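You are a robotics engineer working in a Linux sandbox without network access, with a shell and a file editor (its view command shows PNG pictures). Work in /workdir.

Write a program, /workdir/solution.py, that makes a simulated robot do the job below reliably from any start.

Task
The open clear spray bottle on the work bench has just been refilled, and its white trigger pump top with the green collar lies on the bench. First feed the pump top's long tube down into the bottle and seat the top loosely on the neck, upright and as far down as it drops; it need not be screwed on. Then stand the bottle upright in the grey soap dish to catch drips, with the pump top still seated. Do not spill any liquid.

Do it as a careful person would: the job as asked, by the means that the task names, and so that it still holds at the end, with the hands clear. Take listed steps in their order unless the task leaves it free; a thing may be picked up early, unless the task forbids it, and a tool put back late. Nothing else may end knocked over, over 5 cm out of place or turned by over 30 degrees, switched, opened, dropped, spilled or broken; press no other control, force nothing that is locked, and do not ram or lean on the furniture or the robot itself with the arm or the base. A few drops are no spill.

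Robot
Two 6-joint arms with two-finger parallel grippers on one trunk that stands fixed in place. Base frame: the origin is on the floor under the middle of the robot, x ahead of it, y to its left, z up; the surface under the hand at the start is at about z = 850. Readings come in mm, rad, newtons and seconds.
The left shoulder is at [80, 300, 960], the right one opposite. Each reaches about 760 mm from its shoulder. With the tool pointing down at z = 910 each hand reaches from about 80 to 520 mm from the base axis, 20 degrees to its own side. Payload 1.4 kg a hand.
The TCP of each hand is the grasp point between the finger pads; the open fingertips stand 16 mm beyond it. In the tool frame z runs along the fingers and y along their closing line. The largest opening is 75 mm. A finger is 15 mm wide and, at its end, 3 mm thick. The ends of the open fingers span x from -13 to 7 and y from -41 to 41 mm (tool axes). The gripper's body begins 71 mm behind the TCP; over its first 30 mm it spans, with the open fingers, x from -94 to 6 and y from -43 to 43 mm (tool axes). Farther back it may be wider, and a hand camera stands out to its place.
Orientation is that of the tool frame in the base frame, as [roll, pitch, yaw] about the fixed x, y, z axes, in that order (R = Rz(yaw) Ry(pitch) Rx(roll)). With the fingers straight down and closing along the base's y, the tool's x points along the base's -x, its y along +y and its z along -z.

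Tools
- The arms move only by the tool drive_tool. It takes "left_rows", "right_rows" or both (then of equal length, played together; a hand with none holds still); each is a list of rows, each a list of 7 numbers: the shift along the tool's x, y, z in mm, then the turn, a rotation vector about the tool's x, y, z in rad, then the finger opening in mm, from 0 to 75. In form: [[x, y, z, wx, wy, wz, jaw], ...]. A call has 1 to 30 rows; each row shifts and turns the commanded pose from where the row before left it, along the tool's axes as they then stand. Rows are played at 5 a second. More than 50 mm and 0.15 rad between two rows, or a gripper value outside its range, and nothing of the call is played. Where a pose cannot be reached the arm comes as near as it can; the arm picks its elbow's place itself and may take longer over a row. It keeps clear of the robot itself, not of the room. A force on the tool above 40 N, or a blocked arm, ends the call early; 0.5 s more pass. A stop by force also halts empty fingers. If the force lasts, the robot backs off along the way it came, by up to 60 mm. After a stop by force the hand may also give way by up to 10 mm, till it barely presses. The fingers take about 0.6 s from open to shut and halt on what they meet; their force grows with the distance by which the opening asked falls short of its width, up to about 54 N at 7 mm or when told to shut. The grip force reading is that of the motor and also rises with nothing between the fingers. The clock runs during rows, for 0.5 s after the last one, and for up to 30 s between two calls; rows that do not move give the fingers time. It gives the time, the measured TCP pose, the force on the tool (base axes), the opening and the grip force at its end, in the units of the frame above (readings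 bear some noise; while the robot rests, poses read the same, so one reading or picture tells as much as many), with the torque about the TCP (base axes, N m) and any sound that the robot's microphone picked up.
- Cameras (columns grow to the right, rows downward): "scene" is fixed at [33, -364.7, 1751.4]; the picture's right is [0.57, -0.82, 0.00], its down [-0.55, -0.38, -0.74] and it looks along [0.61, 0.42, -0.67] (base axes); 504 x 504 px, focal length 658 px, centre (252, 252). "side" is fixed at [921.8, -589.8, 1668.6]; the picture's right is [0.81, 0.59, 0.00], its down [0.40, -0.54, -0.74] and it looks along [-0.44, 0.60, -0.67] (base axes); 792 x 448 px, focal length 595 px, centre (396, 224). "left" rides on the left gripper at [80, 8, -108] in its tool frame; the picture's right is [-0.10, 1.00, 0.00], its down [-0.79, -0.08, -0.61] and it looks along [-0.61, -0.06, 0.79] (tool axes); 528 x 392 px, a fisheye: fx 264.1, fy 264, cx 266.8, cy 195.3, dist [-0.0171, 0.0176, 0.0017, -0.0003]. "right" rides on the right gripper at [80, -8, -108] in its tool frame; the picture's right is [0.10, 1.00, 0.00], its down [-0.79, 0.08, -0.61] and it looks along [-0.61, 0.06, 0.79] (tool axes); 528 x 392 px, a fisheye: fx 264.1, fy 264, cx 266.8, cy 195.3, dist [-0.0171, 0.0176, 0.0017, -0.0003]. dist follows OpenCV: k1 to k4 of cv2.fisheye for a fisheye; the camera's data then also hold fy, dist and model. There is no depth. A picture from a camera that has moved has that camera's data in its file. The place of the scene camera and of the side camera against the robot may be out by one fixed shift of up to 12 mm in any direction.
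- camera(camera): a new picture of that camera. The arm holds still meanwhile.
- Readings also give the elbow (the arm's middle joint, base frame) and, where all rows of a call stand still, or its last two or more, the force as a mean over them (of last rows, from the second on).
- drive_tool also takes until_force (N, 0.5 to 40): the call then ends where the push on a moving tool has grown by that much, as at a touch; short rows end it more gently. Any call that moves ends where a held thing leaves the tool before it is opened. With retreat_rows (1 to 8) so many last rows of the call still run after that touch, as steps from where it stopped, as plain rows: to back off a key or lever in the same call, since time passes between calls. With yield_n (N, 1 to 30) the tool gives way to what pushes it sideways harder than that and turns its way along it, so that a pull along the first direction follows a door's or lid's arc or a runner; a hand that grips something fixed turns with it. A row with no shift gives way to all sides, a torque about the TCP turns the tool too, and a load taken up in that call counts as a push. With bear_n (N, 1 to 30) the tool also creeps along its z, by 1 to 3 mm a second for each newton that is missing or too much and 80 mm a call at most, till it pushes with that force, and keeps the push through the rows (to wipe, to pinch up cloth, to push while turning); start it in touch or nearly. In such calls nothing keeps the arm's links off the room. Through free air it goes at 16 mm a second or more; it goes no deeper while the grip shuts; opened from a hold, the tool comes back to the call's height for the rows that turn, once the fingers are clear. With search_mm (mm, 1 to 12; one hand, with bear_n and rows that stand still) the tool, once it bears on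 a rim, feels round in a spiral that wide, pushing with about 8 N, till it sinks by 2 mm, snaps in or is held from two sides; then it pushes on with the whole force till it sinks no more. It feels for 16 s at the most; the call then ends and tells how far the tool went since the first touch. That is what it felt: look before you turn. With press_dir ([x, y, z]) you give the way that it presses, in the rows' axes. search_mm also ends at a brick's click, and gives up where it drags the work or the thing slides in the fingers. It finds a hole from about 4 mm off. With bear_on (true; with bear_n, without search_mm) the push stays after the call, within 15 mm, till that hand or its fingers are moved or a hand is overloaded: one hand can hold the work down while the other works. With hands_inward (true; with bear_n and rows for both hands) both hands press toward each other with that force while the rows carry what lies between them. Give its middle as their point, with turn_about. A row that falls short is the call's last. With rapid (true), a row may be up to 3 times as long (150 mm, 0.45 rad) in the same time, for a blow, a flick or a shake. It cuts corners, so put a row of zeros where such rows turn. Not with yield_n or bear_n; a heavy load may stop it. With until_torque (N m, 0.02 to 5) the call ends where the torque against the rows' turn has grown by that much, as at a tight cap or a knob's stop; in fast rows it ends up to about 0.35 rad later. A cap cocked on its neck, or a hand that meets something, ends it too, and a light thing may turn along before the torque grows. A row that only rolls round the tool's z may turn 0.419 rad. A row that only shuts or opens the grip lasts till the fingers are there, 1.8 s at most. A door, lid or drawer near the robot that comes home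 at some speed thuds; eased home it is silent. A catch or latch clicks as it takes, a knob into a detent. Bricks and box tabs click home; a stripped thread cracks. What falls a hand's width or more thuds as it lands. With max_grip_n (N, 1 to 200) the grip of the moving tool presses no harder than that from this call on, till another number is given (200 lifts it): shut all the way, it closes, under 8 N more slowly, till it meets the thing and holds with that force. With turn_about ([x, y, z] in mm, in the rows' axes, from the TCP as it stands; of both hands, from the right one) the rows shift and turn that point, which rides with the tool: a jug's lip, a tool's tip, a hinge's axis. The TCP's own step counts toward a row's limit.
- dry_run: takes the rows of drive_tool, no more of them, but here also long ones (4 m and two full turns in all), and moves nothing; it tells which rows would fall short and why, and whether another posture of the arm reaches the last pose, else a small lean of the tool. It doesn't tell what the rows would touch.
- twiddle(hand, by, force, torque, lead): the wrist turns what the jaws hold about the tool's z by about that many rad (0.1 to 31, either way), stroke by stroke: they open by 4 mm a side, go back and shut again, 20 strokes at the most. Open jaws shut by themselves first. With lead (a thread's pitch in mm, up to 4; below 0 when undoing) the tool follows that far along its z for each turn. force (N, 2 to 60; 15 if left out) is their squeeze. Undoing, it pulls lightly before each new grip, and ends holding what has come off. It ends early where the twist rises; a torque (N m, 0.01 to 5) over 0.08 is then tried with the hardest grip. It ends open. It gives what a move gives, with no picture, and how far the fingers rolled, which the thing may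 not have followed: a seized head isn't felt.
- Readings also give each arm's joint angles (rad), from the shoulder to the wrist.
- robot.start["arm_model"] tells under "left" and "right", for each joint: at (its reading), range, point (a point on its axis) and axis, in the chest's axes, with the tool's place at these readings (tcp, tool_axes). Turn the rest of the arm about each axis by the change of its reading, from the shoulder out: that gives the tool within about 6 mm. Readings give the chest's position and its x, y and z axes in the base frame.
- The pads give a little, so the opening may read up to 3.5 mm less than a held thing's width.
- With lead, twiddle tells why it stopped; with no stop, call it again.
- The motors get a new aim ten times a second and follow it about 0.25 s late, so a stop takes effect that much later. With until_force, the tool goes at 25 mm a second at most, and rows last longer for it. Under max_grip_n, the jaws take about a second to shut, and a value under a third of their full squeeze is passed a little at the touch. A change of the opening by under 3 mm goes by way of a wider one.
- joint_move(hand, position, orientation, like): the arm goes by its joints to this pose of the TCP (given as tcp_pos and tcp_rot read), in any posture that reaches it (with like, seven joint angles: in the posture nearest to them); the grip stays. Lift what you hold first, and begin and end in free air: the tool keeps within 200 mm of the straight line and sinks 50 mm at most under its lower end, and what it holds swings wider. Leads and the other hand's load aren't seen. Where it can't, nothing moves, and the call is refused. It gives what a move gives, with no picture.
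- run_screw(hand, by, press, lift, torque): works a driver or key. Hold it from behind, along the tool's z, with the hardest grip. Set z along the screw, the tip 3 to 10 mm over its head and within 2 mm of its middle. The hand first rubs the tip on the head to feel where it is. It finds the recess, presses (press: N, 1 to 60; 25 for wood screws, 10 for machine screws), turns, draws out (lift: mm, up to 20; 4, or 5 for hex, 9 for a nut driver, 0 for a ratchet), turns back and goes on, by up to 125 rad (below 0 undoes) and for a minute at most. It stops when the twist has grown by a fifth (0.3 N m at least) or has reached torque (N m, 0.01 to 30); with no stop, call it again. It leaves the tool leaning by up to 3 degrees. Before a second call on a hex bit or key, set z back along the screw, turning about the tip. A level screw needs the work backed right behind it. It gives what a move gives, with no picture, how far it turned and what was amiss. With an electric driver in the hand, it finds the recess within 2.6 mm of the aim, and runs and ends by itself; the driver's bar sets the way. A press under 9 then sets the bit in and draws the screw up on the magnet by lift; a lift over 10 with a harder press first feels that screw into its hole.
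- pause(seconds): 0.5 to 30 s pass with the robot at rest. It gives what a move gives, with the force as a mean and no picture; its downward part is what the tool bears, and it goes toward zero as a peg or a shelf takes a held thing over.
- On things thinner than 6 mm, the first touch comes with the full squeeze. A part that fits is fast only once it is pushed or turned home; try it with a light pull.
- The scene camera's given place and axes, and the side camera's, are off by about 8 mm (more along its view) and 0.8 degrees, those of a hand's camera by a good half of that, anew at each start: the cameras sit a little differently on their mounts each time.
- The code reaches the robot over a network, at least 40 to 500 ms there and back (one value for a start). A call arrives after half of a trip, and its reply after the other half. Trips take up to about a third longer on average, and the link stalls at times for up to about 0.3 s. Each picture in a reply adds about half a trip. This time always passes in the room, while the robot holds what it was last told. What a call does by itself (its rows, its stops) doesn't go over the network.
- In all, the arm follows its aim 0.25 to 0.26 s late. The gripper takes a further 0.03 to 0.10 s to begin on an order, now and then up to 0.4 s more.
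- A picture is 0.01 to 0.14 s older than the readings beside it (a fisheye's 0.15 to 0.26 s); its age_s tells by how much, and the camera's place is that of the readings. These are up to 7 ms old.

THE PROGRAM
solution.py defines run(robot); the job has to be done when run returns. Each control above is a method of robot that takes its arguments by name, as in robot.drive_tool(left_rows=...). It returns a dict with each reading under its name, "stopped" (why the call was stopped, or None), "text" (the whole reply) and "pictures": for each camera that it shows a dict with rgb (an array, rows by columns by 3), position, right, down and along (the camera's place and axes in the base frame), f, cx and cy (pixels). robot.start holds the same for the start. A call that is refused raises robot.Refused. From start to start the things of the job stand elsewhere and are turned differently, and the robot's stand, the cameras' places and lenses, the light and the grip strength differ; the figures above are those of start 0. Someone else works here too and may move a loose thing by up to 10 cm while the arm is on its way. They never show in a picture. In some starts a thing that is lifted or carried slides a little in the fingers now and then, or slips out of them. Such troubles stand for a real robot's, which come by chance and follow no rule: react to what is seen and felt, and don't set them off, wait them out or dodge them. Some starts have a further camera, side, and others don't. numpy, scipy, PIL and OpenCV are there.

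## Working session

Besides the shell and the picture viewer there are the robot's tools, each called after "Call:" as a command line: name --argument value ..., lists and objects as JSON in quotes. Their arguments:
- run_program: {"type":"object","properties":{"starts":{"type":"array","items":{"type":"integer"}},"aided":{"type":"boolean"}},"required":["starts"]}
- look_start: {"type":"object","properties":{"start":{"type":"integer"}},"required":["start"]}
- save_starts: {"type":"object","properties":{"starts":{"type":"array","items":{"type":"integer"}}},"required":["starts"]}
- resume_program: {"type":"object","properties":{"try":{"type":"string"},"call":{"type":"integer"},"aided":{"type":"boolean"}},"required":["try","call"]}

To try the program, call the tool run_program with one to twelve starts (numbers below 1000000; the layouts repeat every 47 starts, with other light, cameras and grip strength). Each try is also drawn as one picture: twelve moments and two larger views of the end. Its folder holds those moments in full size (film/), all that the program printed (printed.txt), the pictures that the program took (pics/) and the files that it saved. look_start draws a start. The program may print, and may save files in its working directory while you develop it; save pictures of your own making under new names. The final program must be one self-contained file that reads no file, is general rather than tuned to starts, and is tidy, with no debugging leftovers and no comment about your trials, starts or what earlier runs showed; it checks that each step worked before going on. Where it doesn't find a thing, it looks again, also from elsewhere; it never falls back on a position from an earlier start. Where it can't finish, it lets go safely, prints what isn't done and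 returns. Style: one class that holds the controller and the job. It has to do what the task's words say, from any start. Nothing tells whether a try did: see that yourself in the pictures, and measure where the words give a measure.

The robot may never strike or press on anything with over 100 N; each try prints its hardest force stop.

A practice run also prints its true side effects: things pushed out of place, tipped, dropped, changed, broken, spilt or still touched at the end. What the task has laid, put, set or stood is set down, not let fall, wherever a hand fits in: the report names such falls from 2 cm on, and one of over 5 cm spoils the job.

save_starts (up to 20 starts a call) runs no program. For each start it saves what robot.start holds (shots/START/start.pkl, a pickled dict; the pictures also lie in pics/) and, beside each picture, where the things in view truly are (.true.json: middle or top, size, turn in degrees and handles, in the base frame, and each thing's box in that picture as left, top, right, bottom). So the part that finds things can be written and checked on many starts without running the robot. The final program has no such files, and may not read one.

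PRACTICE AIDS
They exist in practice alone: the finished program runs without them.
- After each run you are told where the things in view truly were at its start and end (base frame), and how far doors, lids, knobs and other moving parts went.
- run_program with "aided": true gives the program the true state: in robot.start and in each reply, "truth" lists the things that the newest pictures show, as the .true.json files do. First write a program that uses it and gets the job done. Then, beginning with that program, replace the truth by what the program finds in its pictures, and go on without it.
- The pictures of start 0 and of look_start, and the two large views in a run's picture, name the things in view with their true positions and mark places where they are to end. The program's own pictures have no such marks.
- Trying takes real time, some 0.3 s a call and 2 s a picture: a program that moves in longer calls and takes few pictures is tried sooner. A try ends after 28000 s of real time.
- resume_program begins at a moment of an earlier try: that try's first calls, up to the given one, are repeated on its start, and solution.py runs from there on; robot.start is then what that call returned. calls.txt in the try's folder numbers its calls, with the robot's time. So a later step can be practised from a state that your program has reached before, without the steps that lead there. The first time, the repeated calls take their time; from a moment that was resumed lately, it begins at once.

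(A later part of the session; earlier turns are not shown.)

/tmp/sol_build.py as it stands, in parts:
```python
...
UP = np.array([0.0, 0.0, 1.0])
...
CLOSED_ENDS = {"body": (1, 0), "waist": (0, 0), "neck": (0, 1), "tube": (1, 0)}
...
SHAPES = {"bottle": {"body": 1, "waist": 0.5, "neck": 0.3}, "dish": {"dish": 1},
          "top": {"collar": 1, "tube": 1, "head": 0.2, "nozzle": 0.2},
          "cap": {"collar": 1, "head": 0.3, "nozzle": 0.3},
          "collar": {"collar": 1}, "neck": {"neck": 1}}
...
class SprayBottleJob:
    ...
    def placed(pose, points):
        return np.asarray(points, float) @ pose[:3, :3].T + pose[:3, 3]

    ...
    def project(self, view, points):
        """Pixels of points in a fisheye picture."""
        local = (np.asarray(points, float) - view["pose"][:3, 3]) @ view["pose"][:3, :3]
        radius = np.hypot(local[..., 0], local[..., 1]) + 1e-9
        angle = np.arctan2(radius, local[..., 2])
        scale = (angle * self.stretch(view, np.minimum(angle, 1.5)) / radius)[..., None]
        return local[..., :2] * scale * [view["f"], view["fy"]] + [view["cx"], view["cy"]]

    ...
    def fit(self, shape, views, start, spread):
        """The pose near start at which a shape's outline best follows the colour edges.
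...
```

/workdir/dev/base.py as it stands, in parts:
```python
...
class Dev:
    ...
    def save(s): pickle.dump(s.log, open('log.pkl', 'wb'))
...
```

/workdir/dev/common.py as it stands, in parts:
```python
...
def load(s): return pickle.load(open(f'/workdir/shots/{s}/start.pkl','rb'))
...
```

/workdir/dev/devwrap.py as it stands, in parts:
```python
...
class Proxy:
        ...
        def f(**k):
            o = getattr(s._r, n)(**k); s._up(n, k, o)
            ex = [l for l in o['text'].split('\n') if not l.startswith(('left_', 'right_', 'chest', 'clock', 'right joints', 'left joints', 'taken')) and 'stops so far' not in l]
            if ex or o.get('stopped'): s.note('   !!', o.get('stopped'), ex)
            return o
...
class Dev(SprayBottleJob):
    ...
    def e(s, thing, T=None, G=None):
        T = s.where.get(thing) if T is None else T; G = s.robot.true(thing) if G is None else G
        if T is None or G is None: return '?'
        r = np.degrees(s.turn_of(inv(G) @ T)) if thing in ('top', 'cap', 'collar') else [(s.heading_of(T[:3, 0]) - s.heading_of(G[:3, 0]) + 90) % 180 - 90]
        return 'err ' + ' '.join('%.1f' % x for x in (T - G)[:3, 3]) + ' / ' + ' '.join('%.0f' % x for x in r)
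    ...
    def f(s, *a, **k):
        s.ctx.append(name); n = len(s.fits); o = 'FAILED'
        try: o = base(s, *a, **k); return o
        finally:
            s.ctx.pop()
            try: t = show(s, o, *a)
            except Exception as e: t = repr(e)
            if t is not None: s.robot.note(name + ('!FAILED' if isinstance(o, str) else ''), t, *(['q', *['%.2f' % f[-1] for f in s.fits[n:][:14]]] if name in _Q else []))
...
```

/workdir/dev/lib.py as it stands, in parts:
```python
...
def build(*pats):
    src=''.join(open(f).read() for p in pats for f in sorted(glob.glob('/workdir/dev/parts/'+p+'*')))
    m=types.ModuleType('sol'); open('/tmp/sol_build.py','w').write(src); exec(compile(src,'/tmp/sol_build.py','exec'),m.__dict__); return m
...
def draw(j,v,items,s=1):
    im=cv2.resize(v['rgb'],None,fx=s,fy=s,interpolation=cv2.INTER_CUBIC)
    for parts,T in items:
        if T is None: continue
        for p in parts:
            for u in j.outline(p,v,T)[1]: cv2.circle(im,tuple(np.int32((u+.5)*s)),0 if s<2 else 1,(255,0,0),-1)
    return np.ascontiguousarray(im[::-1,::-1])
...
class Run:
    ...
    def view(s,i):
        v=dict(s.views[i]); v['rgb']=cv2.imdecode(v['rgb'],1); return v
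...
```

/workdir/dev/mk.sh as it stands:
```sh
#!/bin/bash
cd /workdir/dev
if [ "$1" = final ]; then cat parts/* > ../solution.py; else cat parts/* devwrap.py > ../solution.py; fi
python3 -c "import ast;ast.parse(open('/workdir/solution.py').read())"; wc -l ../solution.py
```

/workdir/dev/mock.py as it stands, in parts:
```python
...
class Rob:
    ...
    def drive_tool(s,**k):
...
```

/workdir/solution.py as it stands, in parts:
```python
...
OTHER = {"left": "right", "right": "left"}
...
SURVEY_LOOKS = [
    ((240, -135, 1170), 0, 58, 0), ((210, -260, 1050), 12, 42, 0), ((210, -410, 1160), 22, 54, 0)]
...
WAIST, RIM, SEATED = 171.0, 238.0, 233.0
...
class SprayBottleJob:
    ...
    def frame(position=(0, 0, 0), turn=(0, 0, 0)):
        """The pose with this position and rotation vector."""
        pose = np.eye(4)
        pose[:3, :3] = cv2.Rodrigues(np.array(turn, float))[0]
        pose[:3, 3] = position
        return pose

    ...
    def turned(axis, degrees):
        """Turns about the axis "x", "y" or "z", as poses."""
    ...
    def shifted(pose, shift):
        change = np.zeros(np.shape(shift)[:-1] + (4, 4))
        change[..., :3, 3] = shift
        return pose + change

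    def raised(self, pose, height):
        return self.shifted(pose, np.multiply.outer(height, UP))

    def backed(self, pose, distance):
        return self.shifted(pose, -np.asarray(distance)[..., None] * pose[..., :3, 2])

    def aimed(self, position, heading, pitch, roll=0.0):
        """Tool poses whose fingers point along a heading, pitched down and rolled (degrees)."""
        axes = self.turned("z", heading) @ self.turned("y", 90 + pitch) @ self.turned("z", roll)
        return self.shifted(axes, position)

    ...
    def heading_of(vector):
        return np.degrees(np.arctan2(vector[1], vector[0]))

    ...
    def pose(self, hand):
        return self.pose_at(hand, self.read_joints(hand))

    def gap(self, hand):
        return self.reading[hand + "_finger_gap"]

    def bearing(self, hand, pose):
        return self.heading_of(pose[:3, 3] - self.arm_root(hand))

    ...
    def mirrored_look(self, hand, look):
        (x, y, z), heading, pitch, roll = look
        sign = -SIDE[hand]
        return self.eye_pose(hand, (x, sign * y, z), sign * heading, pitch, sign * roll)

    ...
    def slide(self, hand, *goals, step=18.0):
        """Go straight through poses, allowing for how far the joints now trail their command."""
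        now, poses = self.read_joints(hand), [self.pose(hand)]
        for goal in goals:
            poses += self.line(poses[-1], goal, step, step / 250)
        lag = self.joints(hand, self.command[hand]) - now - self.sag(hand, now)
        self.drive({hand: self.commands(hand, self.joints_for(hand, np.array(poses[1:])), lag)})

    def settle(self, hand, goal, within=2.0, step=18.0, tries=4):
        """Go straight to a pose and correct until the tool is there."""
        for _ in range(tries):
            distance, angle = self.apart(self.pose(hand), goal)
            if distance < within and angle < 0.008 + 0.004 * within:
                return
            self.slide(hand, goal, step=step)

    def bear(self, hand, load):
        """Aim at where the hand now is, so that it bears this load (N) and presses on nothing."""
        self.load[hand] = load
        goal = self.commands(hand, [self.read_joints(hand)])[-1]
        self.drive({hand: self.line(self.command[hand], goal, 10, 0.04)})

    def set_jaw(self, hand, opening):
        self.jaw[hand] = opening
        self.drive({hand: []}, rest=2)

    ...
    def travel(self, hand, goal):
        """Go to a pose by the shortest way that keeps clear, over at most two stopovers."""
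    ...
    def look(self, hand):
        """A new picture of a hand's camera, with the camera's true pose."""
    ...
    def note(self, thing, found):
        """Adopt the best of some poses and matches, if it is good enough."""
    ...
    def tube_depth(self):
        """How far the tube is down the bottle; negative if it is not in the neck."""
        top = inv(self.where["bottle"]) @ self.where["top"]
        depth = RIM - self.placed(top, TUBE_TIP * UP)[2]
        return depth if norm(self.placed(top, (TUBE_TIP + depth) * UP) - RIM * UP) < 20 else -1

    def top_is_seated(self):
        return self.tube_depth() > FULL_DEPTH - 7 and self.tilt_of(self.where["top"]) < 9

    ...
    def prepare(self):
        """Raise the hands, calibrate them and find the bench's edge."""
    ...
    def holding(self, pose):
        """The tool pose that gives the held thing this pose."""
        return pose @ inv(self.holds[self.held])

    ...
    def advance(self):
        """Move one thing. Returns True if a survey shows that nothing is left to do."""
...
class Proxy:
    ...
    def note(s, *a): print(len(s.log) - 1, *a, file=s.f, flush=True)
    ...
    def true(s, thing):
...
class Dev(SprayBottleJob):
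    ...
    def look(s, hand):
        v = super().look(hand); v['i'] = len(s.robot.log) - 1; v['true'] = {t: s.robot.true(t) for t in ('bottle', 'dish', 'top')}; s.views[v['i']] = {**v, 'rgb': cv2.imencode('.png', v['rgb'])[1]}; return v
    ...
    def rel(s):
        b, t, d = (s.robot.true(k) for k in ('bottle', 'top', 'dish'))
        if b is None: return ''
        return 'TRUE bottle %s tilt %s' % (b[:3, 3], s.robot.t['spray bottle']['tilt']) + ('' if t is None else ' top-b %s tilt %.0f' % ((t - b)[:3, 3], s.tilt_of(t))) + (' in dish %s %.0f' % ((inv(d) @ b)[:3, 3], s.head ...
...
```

View /tmp/a.png

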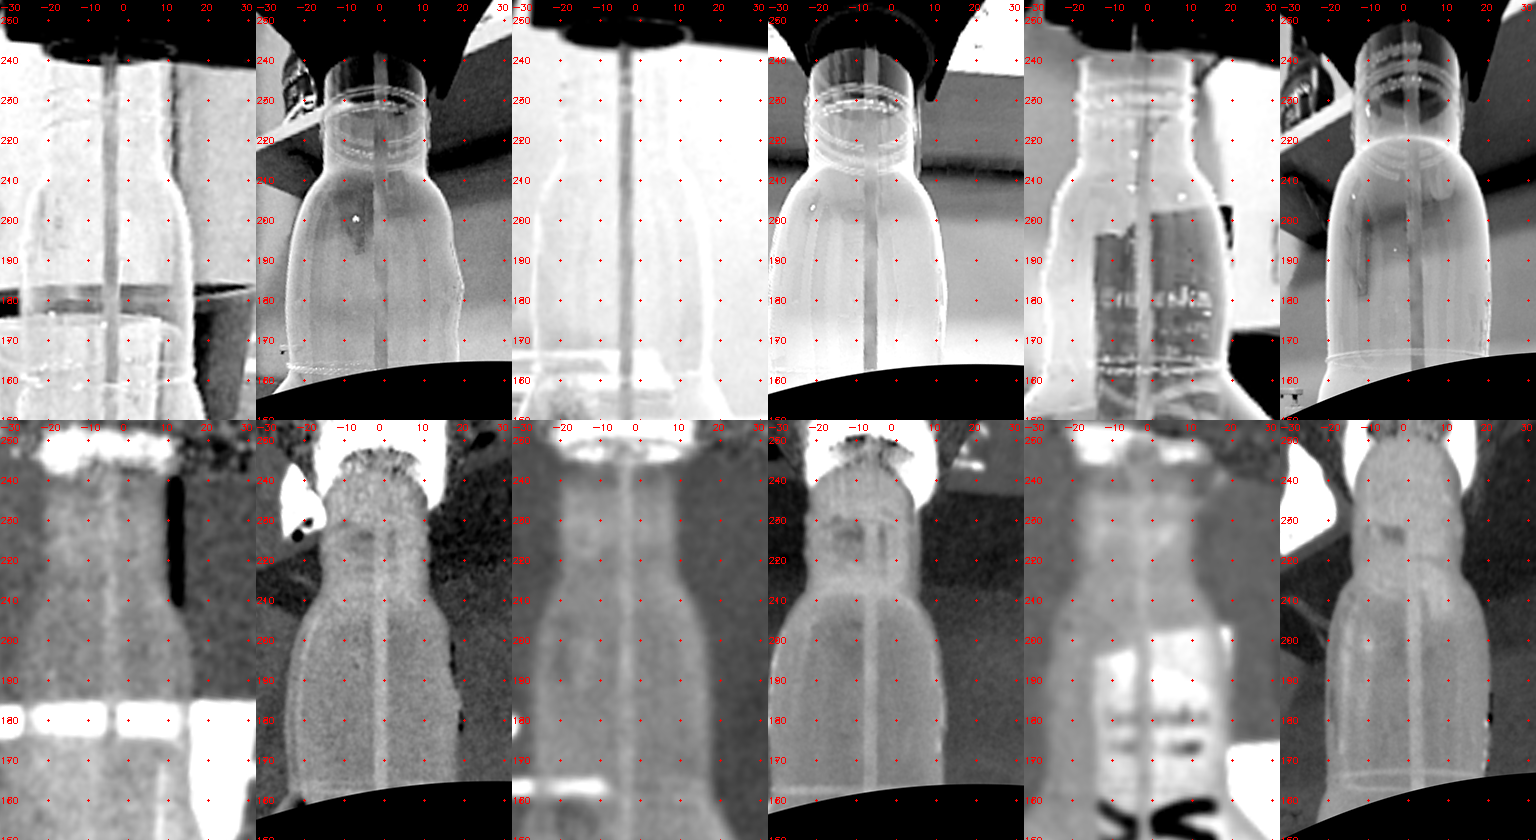

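```bash
cd /workdir/dev; cat > t20.py <<'E'
from lib import *
S=build('1','2','3','4'); UP=S.UP
S.SHAPES['neck']={'neck':1,'waist':1}; S.CLOSED_ENDS['neck']=(0,0)
for n in ('010_start41','010_start88','010_start17','010_start7'):
    R=Run(S,n); j=R.j; E={'left':[],'right':[]}
    F=[f for f in R.fits if f[0]=='collar_offset']
    for fb,ft in zip(F[::2],F[1::2]):
        v=R.view(fb[2][0]); T=v['true']
        if T['top'] is None: continue
        b,qb=j.fit('neck',[v],fb[3],(8,8,3,.7,.7,2)); t,qt=j.fit('collar',[v],ft[3],(6,6,3,1,1,2))
        side=np.cross(UP,t[:3,3]-v['pose'][:3,3]); side/=np.linalg.norm(side)
        d=lambda b,t:(j.placed(b,238*UP)-j.placed(t,-11.5*UP))@side
        E[v['hand']].append((d(b,t)-d(T['bottle'],T['top']),d(fb[5],ft[5])-d(T['bottle'],T['top']),qb,qt))
    for h in E:
        if E[h]: e=np.array(E[h]); print(n,h,e[:,0].round(1),'old %.1f'%e[:,1].mean(),e[:,2:].mean(0))
E
python3 t20.py
```

```text
010_start41 left [ 0.3 -0.2  0.3 -0.   1.1  0.2 -0.1  0.3  0.2  0.8  0.5] old -1.8 [0.52 0.76]
010_start41 right [-0.4 -0.4 -0.1 -0.1 -0.3 -0.   0.3 -0.6 -0.4 -0.5 -0.3] old -0.8 [0.72 0.7 ]
010_start88 left [ 0.7  1.   1.   0.7  0.9  0.   0.3 -0.3 -0.2 -0.1  0.5] old -0.2 [0.79 0.76]
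010_start88 right [-0.5 -0.9 -1.1 -1.  -0.6 -0.5 -0.3 -0.8 -0.1  0.7 -0.6] old -2.0 [0.74 0.65]
010_start17 left [ 0.5 -0.1 -1.3  0.4 -0.1 -2.3 -0.1 -0.2 -0.6 -1.9 -1.1 -2.5 -2.2] old -1.9 [0.64 0.67]
010_start17 right [-0.8 -1.  -1.3 -1.3 -1.4 -1.6 -0.6 -1.2 -1.4 -1.1 -1.  -1.3 -1.6] old -0.7 [0.66 0.56]
010_start7 left [-0.2  0.   0.3  1.   0.6  0.5] old -0.4 [0.69 0.76]
010_start7 right [-0.6 -0.4 -0.5 -0.3 -0.2 -0.5] old -0.3 [0.72 0.68]
```

```bash
cd /workdir/dev; cat > t21.py <<'E'
from lib import *
S=build('1','2','3','4'); UP=S.UP
S.SHAPES['neck']={'neck':1,'waist':1}; S.CLOSED_ENDS['neck']=(0,0)
ims=[]
for n,ii in (('010_start17',(126,127)),('010_start17',(165,166)),('010_start88',(100,101))):
    R=Run(S,n); j=R.j; row=[]
    for i in ii:
        fb,ft=[f for f in R.fits if f[0]=='collar_offset' and f[2]==[i]]
        v=R.view(i); b,qb=j.fit('neck',[v],fb[3],(8,8,3,.7,.7,2)); t,qt=j.fit('collar',[v],ft[3],(6,6,3,1,1,2))
        c=j.placed(b,232*UP); half=36*264/np.linalg.norm(c-v['pose'][:3,3]); z=int(round(230/half))
        im=draw(j,v,[(['neck','waist'],b),(['collar'],t)],z); u=(np.array([527,391])-j.project(v,c))*z
        row.append(cv2.getRectSubPix(im,(440,440),tuple(map(float,u))))
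    ims.append(np.vstack(row))
Image.fromarray(np.hstack(ims)).save('/tmp/a.png')
E
python3 t21.py
```

```text
(no output)
```

View /tmp/a.png

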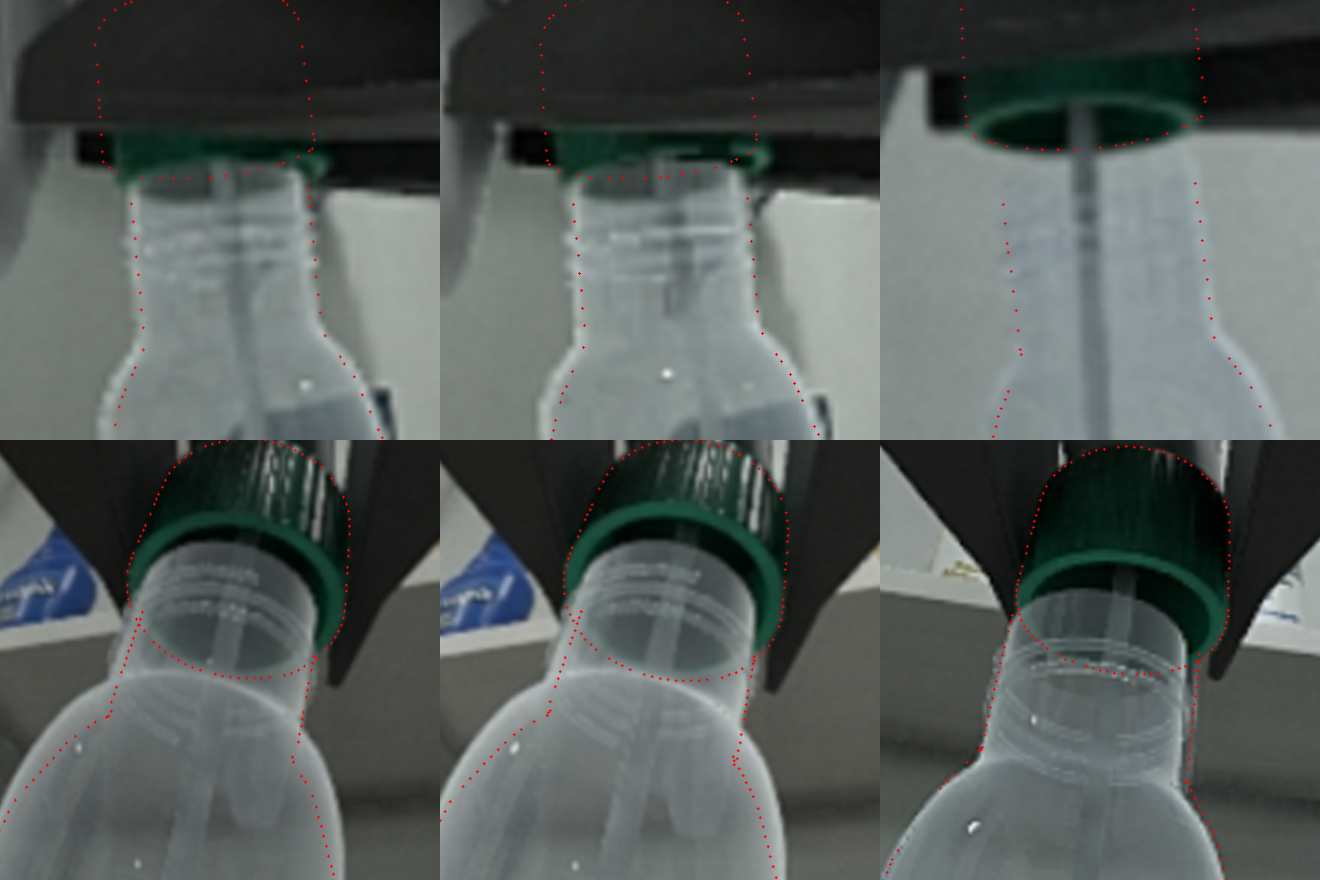

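```bash
cd /workdir/dev; cat > e6.py <<'E'
def trials(j, seated):
    r=j.robot; h=j.holder; rng=np.random.default_rng(int(j.reading['clock']*10))
    def sync():
        j.look(OTHER[h]); B,T=r.true('bottle'),r.true('top'); j.where['bottle']=B
        if T is not None: j.where['top']=T; j.holds['top']=inv(j.pose(h))@T
    head=j.heading_of(seated[:3,0])
    def at(a,d,z,th,err=(0,0)):
        P=j.turned('z',a)@j.frame((d+err[0],err[1],z))@j.turned('y',th)@j.turned('z',head-a)@j.frame((0,0,11.5))
        return j.holding(j.shifted(P,j.where['bottle'][:3,3]+RIM*UP))
    for k in range(20):
        j.slide(h,at(0,0,10,0),step=6); sync()
        kind=k%5; err=rng.normal(0,1.0,2); a=j.bearing(h,seated)+(0,0,90,180,270)[kind]; b0=j.where['bottle'][:3,3]
        if kind==0:
            j.settle(h,at(a,0,6,0,err),1,step=5); j.slide(h,at(a,0,-22,0,err),step=3); m=''
        else:
            j.settle(h,at(a,4,7,5,err),1.5,step=6)
            j.slide(h,at(a,4,-3,5,err),step=3)
            f=lambda:j.placed(j.turned('z',-a),j.placed(j.where['top'],-11.5*UP)-b0-RIM*UP)
            m=str(f()); j.slide(h,at(a,-4,-6,5,err),step=1.5); m+=str(f())
            j.slide(h,at(a,-1,-12,2,err),at(a,0,-22,0,err),step=3)
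        ok=j.top_is_seated(); dep=j.tube_depth(); j.look(OTHER[h])
        r.note('TRIAL',kind,ok,'%.0f'%dep,err,m,'bottle',r.true('bottle')[:3,3]-b0,r.t['spray bottle']['tilt'],'yaw %.0f'%((r.t['spray bottle']['yaw']-a+90)%180-90))
        j.slide(h,j.raised(j.pose(h),max(dep-200,3)),step=4)
def experiment(j):
    Dev.seat_collar=trials
    j.prepare(); j.advance()
E
./mk.sh; cat e6.py >> ../solution.py
```

```text
1353 ../solution.py
```

Call:
run_program --starts '[41,17]' --aided true

```text
start 41: the program ran to its end; ended at 496 s after 296 calls; force stops 0; side effects: spray bench tipped; spray bench was dropped, not set down; picture: runs/011_start41/film.png
truly, at the start (base frame, mm): spray head middle [449.0, -194.0, 883.0], turned -91.0 degrees; spray bottle middle [531.0, -138.0, 969.0], turned -69.0 degrees; soap dish middle [587.0, 108.0, 862.0], turned -78.0 degrees; trigger middle [448.0, -287.0, 868.0], turned to -0.0 degrees (shut 0.0, open 19.0); spray nozzle middle [448.0, -321.0, 859.0], turned to 90.0 degrees (shut 0.0, open 90.0); left bench drawer middle [471.0, 307.0, 712.0], slid to 0.0 (shut 0.0, open 340.0); scouring sponge middle [600.0, 350.0, 865.0]; middle bench drawer middle [471.0, -220.0, 712.0], slid to 0.0 (shut 0.0, open 340.0); bar of soap middle [760.0, 310.0, 865.0], turned -75.0 degrees; nail brush middle [760.0, 450.0, 867.0], turned -70.0 degrees; measuring jug middle [690.0, -510.0, 922.0], turned -120.0 degrees
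truly, at the end (base frame, mm): spray head middle [295.0, -232.0, 875.0], turned -112.0 degrees; spray bottle middle [325.0, -214.0, 875.0], turned -59.0 degrees; soap dish middle [587.0, 108.0, 862.0], turned -78.0 degrees; trigger middle [218.0, -279.0, 905.0], turned to -0.0 degrees (shut 0.0, open 19.0); spray nozzle middle [191.0, -296.0, 918.0], turned to 90.0 degrees (shut 0.0, open 90.0); middle bench drawer middle [471.0, -220.0, 712.0], slid to 0.0 (shut 0.0, open 340.0); vial cap middle [820.0, -150.0, 904.0], turned -90.0 degrees; funnel middle [800.0, 70.0, 912.0], turned -90.0 degrees; oil vial middle [820.0, -150.0, 879.0], turned -90.0 degrees
truly, parts that move: trigger turns from 0 (shut) to 19 (open) degrees: -0 at the start, -0 to -0 on the way, -0 at the end; spray nozzle turns from 0 (shut) to 90 (open) degrees: 90 at the start, 90 to 90 on the way, 90 at the end; left bench drawer slides from 0 (shut) to 340 (open) mm: 0 at the start, 0 to 0 on the way, 0 at the end; middle bench drawer slides from 0 (shut) to 340 (open) mm: 0 at the start, 0 to 0 on the way, 0 at the end; utility room light switch turns from -7 (shut) to 7 (open) degrees: 7 at the start, 7 to 7 on the way, 7 at the end; shower gel bottle flip lid turns from 0 (shut) to 150 (open) degrees: -0 at the start, -0 to -0 on the way, -0 at the end

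start 17: the program ran to its end; ended at 610 s after 286 calls; force stops 0; side effects: none; picture: runs/011_start17/film.png
truly, at the start (base frame, mm): spray head middle [510.0, -155.0, 883.0], turned -91.0 degrees; spray bottle middle [723.0, -72.0, 969.0], turned 42.0 degrees; soap dish middle [713.0, 130.0, 862.0], turned 155.0 degrees; spray nozzle middle [509.0, -282.0, 859.0], turned to 90.0 degrees (shut 0.0, open 90.0); trigger middle [509.0, -248.0, 868.0], turned to -0.0 degrees (shut 0.0, open 19.0); left bench drawer middle [571.0, 307.0, 712.0], slid to 0.0 (shut 0.0, open 340.0); middle bench drawer middle [571.0, -220.0, 712.0], slid to 0.0 (shut 0.0, open 340.0); scouring sponge middle [700.0, 350.0, 865.0]; measuring jug middle [751.0, -470.0, 922.0], turned -120.0 degrees
truly, at the end (base frame, mm): spray head middle [667.0, -95.0, 1003.0], turned 3.0 degrees; spray bottle middle [667.0, -95.0, 969.0], turned 34.0 degrees; soap dish middle [713.0, 130.0, 862.0], turned 155.0 degrees; spray nozzle middle [715.0, -93.0, 1124.0], turned to 90.0 degrees (shut 0.0, open 90.0); trigger middle [700.0, -94.0, 1093.0], turned to -0.0 degrees (shut 0.0, open 19.0); funnel middle [900.0, 70.0, 912.0], turned -90.0 degrees; vial cap middle [920.0, -150.0, 904.0], turned -90.0 degrees; scouring sponge middle [700.0, 350.0, 865.0]; oil vial middle [920.0, -150.0, 879.0], turned -90.0 degrees; bar of soap middle [860.0, 310.0, 865.0], turned -75.0 degrees; shower gel bottle middle [1020.0, -140.0, 1430.0], turned -98.0 degrees; junior shampoo bottle middle [1020.0, -30.0, 1439.0], turned -80.0 degrees
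truly, parts that move: spray nozzle turns from 0 (shut) to 90 (open) degrees: 90 at the start, 90 to 90 on the way, 90 at the end; trigger turns from 0 (shut) to 19 (open) degrees: -0 at the start, -0 to -0 on the way, -0 at the end; left bench drawer slides from 0 (shut) to 340 (open) mm: 0 at the start, 0 to 0 on the way, 0 at the end; middle bench drawer slides from 0 (shut) to 340 (open) mm: 0 at the start, 0 to 0 on the way, 0 at the end; utility room light switch turns from -7 (shut) to 7 (open) degrees: 7 at the start, 7 to 7 on the way, 7 at the end; bathroom light switch turns from -7 (shut) to 7 (open) degrees: 7 at the start, 7 to 7 on the way, 7 at the end; shower gel bottle flip lid turns from 0 (shut) to 150 (open) degrees: -0 at the start, -0 to -0 on the way, -0 at the end; junior shampoo bottle flip lid turns from 0 (shut) to 150 (open) degrees: -0 at the start, -0 to -0 on the way, -0 at the end
```

```bash
cd /workdir/runs; for s in 41 17; do echo == $s; grep -E "TRIAL|!!|Error" 011_start$s/dbg.txt | cut -d' ' -f3- | sort -s -k1,1 | cut -c1-150 ; done
```

```text
== 41
  !! None ['heard: thud']
0 False 206 [ 1.9 -1.2]  bottle [1. 0. 0.] 0 yaw -86
0 True 239 [-0.7  0.1]  bottle [ -6.   0. -17.] 1 yaw -86
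0 True 238 [-0.7 -0.6]  bottle [ -1.   0. -17.] 1 yaw -86
0 True 233 [ 1.3 -1. ]  bottle [  2.   1. -12.] 1 yaw -86
1 True 223 [ 0.1 -0.3] [ 4.5  0.2 -1.3][-2.2  0.1 -4.5] bottle [-2.  1.  0.] 0 yaw -86
1 True 235 [1.1 1. ] [  5.7   1.7 -14.3][ -2.6   1.  -10.8] bottle [ -5.   2. -14.] 1 yaw -86
1 True 232 [1.7 0.1] [  5.7   0.7 -10.1][ -0.8   0.5 -11.3] bottle [ -3.   0. -10.] 1 yaw -86
1 True 230 [-1.7 -0.7] [-0.3 -0.2 -4.4][ -3.4  -0.7 -11.1] bottle [-3. -1. -8.] 0 yaw -86
2 True 238 [-1.4 -0.4] [  2.9   0.6 -10.9][ -4.5   0.8 -11. ] bottle [ -4.  -1. -17.] 1 yaw 4
2 True 235 [ 1.5 -0.5] [  6.4   0.8 -13.9][ -2.8  -0.2 -10.5] bottle [ -2.   0. -14.] 1 yaw 4
2 True 236 [-1.6  0.6] [  2.6  -1.4 -11.1][-6.9  0.2 -9.9] bottle [ -2.  -4. -14.] 1 yaw 4
2 True 229 [0.7 0.6] [  4.    0.1 -10.5][ -4.7  -3.  -12.3] bottle [-2.  1. -7.] 0 yaw 4
3 True 243 [1.1 0.4] [  5.5   0.1 -11.5][ -1.9   0.3 -18.7] bottle [ -9.  -1. -23.] 4 yaw -86
3 True 237 [ 1.2 -1.2] [  5.8  -1.2 -15. ][ -2.9  -0.7 -17. ] bottle [ -8.  -2. -16.] 3 yaw -86
3 True 241 [-1. -1.] [ -1.4  -0.8 -19.1][ -5.5  -0.7 -11.1] bottle [ -7.   0. -21.] 3 yaw -86
3 True 240 [ 1.1 -0.5] [ 3.   0.  -9.8][ -4.2   0.3 -13.7] bottle [ -7.  -3. -18.] 3 yaw -86
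4 True 239 [ 0.3 -1.2] [  4.   -4.3 -11.7][-2.1 -1.2 -8.5] bottle [ -8.  -2. -18.] 2 yaw 4
4 True 243 [0.6 0. ] [  4.7   2.1 -11.3][ -2.6   0.3 -10. ] bottle [ -8.  -4. -23.] 3 yaw 4
4 True 243 [-0.4 -1. ] [  4.2   2.8 -16.4][ -4.5   0.7 -11.3] bottle [ -9.  -3. -23.] 3 yaw 4
4 True 229 [-0.1 -0.6] [  4.6   2.1 -16.6][ -2.9   1.3 -10.8] bottle [-1.  0. -7.] 0 yaw 4
== 17
0 False 208 [ 0.4 -0.6]  bottle [0. 0. 0.] 0 yaw 21
0 True 240 [ 0.9 -0.9]  bottle [  1.  -1. -18.] 1 yaw 20
0 True 228 [ 0.  -0.2]  bottle [-1. -3. -8.] 1 yaw 19
0 True 227 [0.2 0.1]  bottle [-2. -1. -5.] 1 yaw 20
1 True 223 [-0.   1.8] [3.  2.8 1.6][-3.2  2.3  0.1] bottle [-2.  2.  0.] 0 yaw 20
1 True 237 [ 1.3 -0.8] [ 4.4 -0.6 -6. ][  2.3  -0.9 -29.3] bottle [  1.   0. -16.] 1 yaw 19
1 True 229 [0.3 0.1] [ 12.1   1.5 -29.5][-5.4  1.5 -4. ] bottle [-1. -1. -8.] 1 yaw 20
1 True 237 [2.2 1.4] [ 5.4  1.8 -4.4][  0.2   1.1 -12. ] bottle [  1.   2. -16.] 1 yaw 20
2 True 223 [-1.  -0.8] [ 3.6 -2.3 -8.1][ -3.7  -1.  -14.5] bottle [ 3. -6.  1.] 1 yaw -71
2 True 232 [-0.5  0.3] [  4.5  -1.  -12.2][ -4.7  -1.5 -11.9] bottle [ 0. -4. -9.] 0 yaw -71
2 True 226 [0.4 1. ] [  5.1  -3.3 -11.4][ -2.7  -2.  -16.9] bottle [-1. -5. -5.] 0 yaw -71
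2 True 230 [1.1 0.9] [ 5.4  1.9 -3.6][-0.4  1.7 -3.8] bottle [-1. -4. -8.] 1 yaw -71
3 True 229 [0.1 0.1] [ 1.3  0.7 -8.9][ -5.3  -0.5 -22. ] bottle [-1.  2. -5.] 0 yaw 20
3 True 259 [1.4 0.6] [7.1 0.3 3.9][ -8.9   0.5 -31.1] bottle [ -4.   1. -42.] 5 yaw 20
3 True 244 [-0.9  0.3] [ -4.1  -0.1 -17. ][-14.2  -0.5 -30.9] bottle [  4.   4. -24.] 1 yaw 20
3 True 262 [-0.2  0.5] [ 4.5  0.6 -2.8][ -9.7  -0.2 -25.2] bottle [  1.   1. -46.] 5 yaw 20
4 True 238 [0.2 0.3] [ 4.4 -0.8  1.4][ -1.5   0.5 -13. ] bottle [ -3.   3. -16.] 1 yaw -70
4 True 230 [-0.7 -1.7] [ 2.9 -2.  -3.7][-3.1 -2.1 -4.3] bottle [-3.  2. -8.] 0 yaw -70
4 True 233 [ 0.6 -1.4] [ 5.5 -0.2 -8.8][-2.3 -0.6 -9.2] bottle [ -5.   1. -10.] 1 yaw -70
4 True 235 [-1.2 -0.9] [  2.5   1.5 -12.9][ -2.6   1.1 -11.2] bottle [ -3.   2. -14.] 1 yaw -71
```

```bash
cd /workdir/dev; python3 - <<'E'
s=open('e6.py').read()
s=s.replace("j.slide(h,at(0,0,10,0),step=6); sync()","j.slide(h,at(0,0,12,0),step=6); sync()\n        if j.where['bottle'][2,3]>852: r.note('TRIAL stuck',j.rel()); j.slide(h,j.raised(j.pose(h),846-j.where['bottle'][2,3]),step=4); return")
s=s.replace("j.slide(h,at(a,0,-22,0,err),step=3); m=''","j.slide(h,at(a,0,-8,0,err),step=3); m=''")
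s=s.replace("j.slide(h,at(a,-1,-12,2,err),at(a,0,-22,0,err),step=3)","j.slide(h,at(a,0,-8,0,err),step=2)")
s=s.replace("ok=j.top_is_seated(); dep=j.tube_depth(); j.look(OTHER[h])","dep=j.tube_depth(); j.look(OTHER[h]); T=r.true('top'); ok=T is not None and (T-r.true('bottle'))[:3,3]")
s=s.replace("kind=k%5","kind=(k+2)%5")
open('e6.py','w').write(s)
E
./mk.sh; cat e6.py >> ../solution.py
```

```text
1353 ../solution.py
```

Call:
run_program --starts '[41,17]' --aided true

```text
start 41: the program ran to its end; ended at 154 s after 119 calls; force stops 0; side effects: none; picture: runs/012_start41/film.png
truly, at the start (base frame, mm): spray head middle [449.0, -194.0, 883.0], turned -91.0 degrees; spray bottle middle [531.0, -138.0, 969.0], turned -69.0 degrees; soap dish middle [587.0, 108.0, 862.0], turned -78.0 degrees; trigger middle [448.0, -287.0, 868.0], turned to -0.0 degrees (shut 0.0, open 19.0); spray nozzle middle [448.0, -321.0, 859.0], turned to 90.0 degrees (shut 0.0, open 90.0); left bench drawer middle [471.0, 307.0, 712.0], slid to 0.0 (shut 0.0, open 340.0); scouring sponge middle [600.0, 350.0, 865.0]; middle bench drawer middle [471.0, -220.0, 712.0], slid to 0.0 (shut 0.0, open 340.0); bar of soap middle [760.0, 310.0, 865.0], turned -75.0 degrees; nail brush middle [760.0, 450.0, 867.0], turned -70.0 degrees; measuring jug middle [690.0, -510.0, 922.0], turned -120.0 degrees
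truly, at the end (base frame, mm): spray head middle [533.0, -135.0, 1003.0], turned 24.0 degrees; spray bottle middle [532.0, -135.0, 969.0], turned -69.0 degrees; soap dish middle [587.0, 108.0, 862.0], turned -78.0 degrees; trigger middle [563.0, -121.0, 1093.0], turned to -0.0 degrees (shut 0.0, open 19.0); spray nozzle middle [576.0, -115.0, 1124.0], turned to 90.0 degrees (shut 0.0, open 90.0); middle bench drawer middle [471.0, -220.0, 712.0], slid to 0.0 (shut 0.0, open 340.0); vial cap middle [820.0, -150.0, 904.0], turned -90.0 degrees; oil vial middle [820.0, -150.0, 879.0], turned -90.0 degrees; funnel middle [800.0, 70.0, 912.0], turned -90.0 degrees; measuring jug middle [690.0, -510.0, 922.0], turned -120.0 degrees
truly, parts that move: trigger turns from 0 (shut) to 19 (open) degrees: -0 at the start, -0 to -0 on the way, -0 at the end; spray nozzle turns from 0 (shut) to 90 (open) degrees: 90 at the start, 90 to 90 on the way, 90 at the end; left bench drawer slides from 0 (shut) to 340 (open) mm: 0 at the start, 0 to 0 on the way, 0 at the end; middle bench drawer slides from 0 (shut) to 340 (open) mm: 0 at the start, 0 to 0 on the way, 0 at the end; utility room light switch turns from -7 (shut) to 7 (open) degrees: 7 at the start, 7 to 7 on the way, 7 at the end; shower gel bottle flip lid turns from 0 (shut) to 150 (open) degrees: -0 at the start, -0 to -0 on the way, -0 at the end

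start 17: the program ran to its end; ended at 129 s after 72 calls; force stops 0; side effects: none; picture: runs/012_start17/film.png
truly, at the start (base frame, mm): spray head middle [510.0, -155.0, 883.0], turned -91.0 degrees; spray bottle middle [723.0, -72.0, 969.0], turned 42.0 degrees; soap dish middle [713.0, 130.0, 862.0], turned 155.0 degrees; spray nozzle middle [509.0, -282.0, 859.0], turned to 90.0 degrees (shut 0.0, open 90.0); trigger middle [509.0, -248.0, 868.0], turned to -0.0 degrees (shut 0.0, open 19.0); left bench drawer middle [571.0, 307.0, 712.0], slid to 0.0 (shut 0.0, open 340.0); middle bench drawer middle [571.0, -220.0, 712.0], slid to 0.0 (shut 0.0, open 340.0); scouring sponge middle [700.0, 350.0, 865.0]; measuring jug middle [751.0, -470.0, 922.0], turned -120.0 degrees
truly, at the end (base frame, mm): spray head middle [486.0, -158.0, 877.0], turned 165.0 degrees; spray bottle middle [723.0, -72.0, 969.0], turned 42.0 degrees; soap dish middle [713.0, 130.0, 862.0], turned 155.0 degrees; trigger middle [478.0, -65.0, 864.0], turned to -0.0 degrees (shut 0.0, open 19.0); spray nozzle middle [472.0, -31.0, 859.0], turned to 90.0 degrees (shut 0.0, open 90.0); middle bench drawer middle [571.0, -220.0, 712.0], slid to 0.0 (shut 0.0, open 340.0); utility room light switch middle [113.0, 583.0, 1203.0], turned to 7.0 degrees (shut -7.0, open 7.0); bathroom light switch middle [86.0, 583.0, 1203.0], turned to 7.0 degrees (shut -7.0, open 7.0)
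truly, parts that move: spray nozzle turns from 0 (shut) to 90 (open) degrees: 90 at the start, 90 to 90 on the way, 90 at the end; trigger turns from 0 (shut) to 19 (open) degrees: -0 at the start, -0 to -0 on the way, -0 at the end; left bench drawer slides from 0 (shut) to 340 (open) mm: 0 at the start, 0 to 0 on the way, 0 at the end; middle bench drawer slides from 0 (shut) to 340 (open) mm: 0 at the start, 0 to 0 on the way, 0 at the end; utility room light switch turns from -7 (shut) to 7 (open) degrees: 7 at the start, 7 to 7 on the way, 7 at the end; bathroom light switch turns from -7 (shut) to 7 (open) degrees: 7 at the start, 7 to 7 on the way, 7 at the end
```

```bash
cd /workdir/runs; for s in 41 17; do echo == $s; grep -E "TRIAL|!!|Error" 012_start$s/dbg.txt | cut -d' ' -f3- | cut -c1-150 ; done
```

```text
== 41
2 [ -0.5   1.3 240.6] 215 [2.4 0. ] [5.9 1.  1.4][-0.8 -0.7 -2. ] bottle [0. 1. 0.] 0 yaw 3
3 [ -4.4  -1.8 248.9] 206 [0.2 0.1] [ 3.7  0.3 -1.1][-2.6 -0.1 -1.4] bottle [6. 2. 0.] 0 yaw -87
4 [  2.2  -0.3 233.6] 221 [-0.8  0.4] [3.3 1.4 0.4][-2.7  1.7 -1.9] bottle [-2.  1.  0.] 1 yaw 3
stuck TRUE bottle [ 532. -135.  868.] tilt 2 top-b [  3.3   1.1 234.4] tilt 2
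== 17
```

```bash
cd /workdir/dev; ls -la ../runs/008_start0/*.pkl; cat > t22.py <<'E'
from lib import *
import sys
S=build('1','2','3','4')
p=glob.glob(f'/workdir/runs/{sys.argv[1]}/*.pkl')[0]; D=pickle.load(open(p,'rb')); L=D['log'] if isinstance(D,dict) else D
h=sys.argv[4] if len(sys.argv)>4 else 'right'
for i in range(int(sys.argv[2]),int(sys.argv[3])):
    n,k,o=L[i]; t=o.get('truth') or {}
    if isinstance(t,list): t={a['name']:a for a in t}
    if h+'_tcp_pos' not in o: continue
    b=t.get('spray bottle',{}); s=t.get('spray head',{})
    print(i,o['clock'],len(k.get(h+'_rows',[])),o[h+'_tcp_pos'],o[h+'_finger_gap'],o[h+'_grip_force'],'F',o[h+'_force'],'B',b.get('centre'),b.get('tilt'),'T',s.get('centre'),s.get('tilt'))
E
python3 t22.py 008_start0 136 147; python3 t22.py 012_start41 104 119
```

```text
-rw-r--r-- 1 agent agent 1526729 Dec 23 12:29 ../runs/008_start0/dev.pkl
137 199.9 2 [745.3, -167.7, 1023.4] 44.0 53.9 F [-2.0, -0.3, 0.6] B [742.0, -163.0, 969.0] 0 T [742.0, -163.0, 1004.0] 0
138 201.7 0 [745.3, -167.8, 1023.4] 44.0 53.8 F [-2.3, 0.0, 1.0] B [742.0, -164.0, 969.0] 0 T [742.0, -163.0, 1004.0] 0
140 204.7 7 [745.1, -165.4, 1027.7] 44.0 53.9 F [7.8, 3.2, -4.1] B [742.0, -163.0, 971.0] 0 T [743.0, -163.0, 1006.0] 0
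141 206.6 3 [743.6, -167.2, 1064.7] 34.8 51.6 F [4.7, 2.6, -0.6] B [742.0, -163.0, 969.0] 1 T [742.0, -163.0, 1004.0] 1
142 208.2 4 [743.1, -165.5, 1065.0] 33.5 53.6 F [1.5, 2.1, 2.3] B [742.0, -162.0, 970.0] 1 T [742.0, -163.0, 1004.0] 1
143 209.8 4 [743.0, -166.9, 1064.1] 33.5 53.6 F [3.9, 1.1, 4.6] B [742.0, -163.0, 970.0] 1 T [742.0, -163.0, 1004.0] 1
144 211.4 4 [743.5, -165.3, 1063.1] 33.5 52.1 F [-9.5, -5.5, 4.7] B [742.0, -162.0, 970.0] 1 T [742.0, -163.0, 1004.0] 1
145 218.2 30 [735.7, -21.6, 1107.7] 32.4 46.8 F [-9.6, -4.1, -1.6] B [730.0, -40.0, 971.0] 4 T [727.0, -27.0, 1033.0] 4
146 220.8 9 [734.4, 5.6, 1107.2] 32.4 47.2 F [-8.4, -3.0, -1.2] B [731.0, -27.0, 972.0] 10 T [728.0, -3.0, 1032.0] 5
105 129.4 4 [555.9, -134.3, 1080.1] 31.5 56.7 F [-0.7, 0.2, -1.9] B [537.0, -136.0, 969.0] 0 T [532.0, -138.0, 1019.0] 0
106 130.8 4 [554.9, -135.2, 1090.6] 31.5 57.2 F [-0.3, -0.4, -2.5] B [537.0, -136.0, 969.0] 0 T [531.0, -139.0, 1030.0] 0
108 132.9 7 [562.2, -135.3, 1088.2] 31.5 57.1 F [-2.6, 0.1, -0.7] B [537.0, -136.0, 969.0] 0 T [535.0, -132.0, 1027.0] 5
109 134.7 6 [564.0, -135.7, 1081.3] 31.5 57.3 F [-0.8, -0.3, 1.6] B [537.0, -136.0, 969.0] 0 T [538.0, -131.0, 1021.0] 5
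110 137.5 11 [562.5, -130.1, 1078.9] 31.5 57.1 F [2.2, -0.3, 2.0] B [537.0, -135.0, 969.0] 0 T [538.0, -127.0, 1019.0] 5
111 141.7 18 [560.1, -130.6, 1064.5] 31.5 56.9 F [-1.7, 1.1, -2.7] B [535.0, -135.0, 969.0] 1 T [536.0, -135.0, 1004.0] 1
113 144.2 9 [557.9, -130.8, 1065.4] 31.5 57.0 F [0.5, -1.4, -5.5] B [527.0, -137.0, 970.0] 4 T [530.0, -136.0, 1004.0] 4
114 146.4 8 [559.0, -131.6, 1084.3] 31.5 57.1 F [0.1, 0.4, -4.8] B [532.0, -135.0, 988.0] 2 T [533.0, -134.0, 1023.0] 2
116 149.0 9 [559.3, -131.3, 1064.7] 31.5 56.9 F [-0.6, -0.1, 0.1] B [534.0, -135.0, 969.0] 1 T [534.0, -134.0, 1004.0] 1
117 150.2 3 [559.1, -131.1, 1064.3] 31.5 57.0 F [0.3, -0.4, -1.0] B [534.0, -135.0, 969.0] 1 T [534.0, -134.0, 1004.0] 1
118 151.8 2 [559.1, -131.3, 1064.4] 56.5 0.1 F [-2.0, 0.3, -1.4] B [532.0, -135.0, 969.0] 0 T [533.0, -135.0, 1003.0] 0
```

```bash
cd /workdir/dev; cat > e5.py <<'E'
def experiment(j):
    r=j.robot; j.prepare(); h='right'; j.where={'bottle':r.true('bottle'),'dish':r.true('dish')}
    def rep():
        b=r.t['spray bottle']; T=j.pose(h)
        return '%.1f/%.0f/%.0f/%.0f '%(j.gap(h),j.reading[h+'_grip_force'],b['centre'][2]-969,j.placed(inv(T),b['centre'])[0])
    j.travel(h,j.mirrored_look(h,SURVEY_LOOKS[1]))
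    for force in (18,18,200,200,18,200):
        B=r.true('bottle'); j.where['bottle']=B; G=j.backed(j.aimed(j.placed(B,168*UP),j.bearing(h,B),5),-6)
        j.travel(h,j.backed(G,70)); j.settle(h,G); j.jaw[h]=0; j.reading=r.drive_tool(right_rows=[[0]*7]*3,max_grip_n=force); t=rep(); g=j.gap(h)
        try:
            j.bear(h,2.9); t+=rep()
            j.slide(h,j.raised(G,25),step=12); t+=rep()
            for d in (20,40,60,40,20,0):
                if abs(j.gap(h)-g)>4: break
                j.slide(h,j.shifted(G,(-d/2,d,25))); t+=rep()
            else: j.slide(h,j.raised(G,-5),step=5); t+=rep()
        except RuntimeError as e: r.note(e)
        r.note('TRIAL',force,t)
        j.bear(h,0); j.set_jaw(h,75); j.slide(h,j.backed(j.pose(h),70))
E
./mk.sh; cat e5.py >> ../solution.py
```

```text
1353 ../solution.py
```

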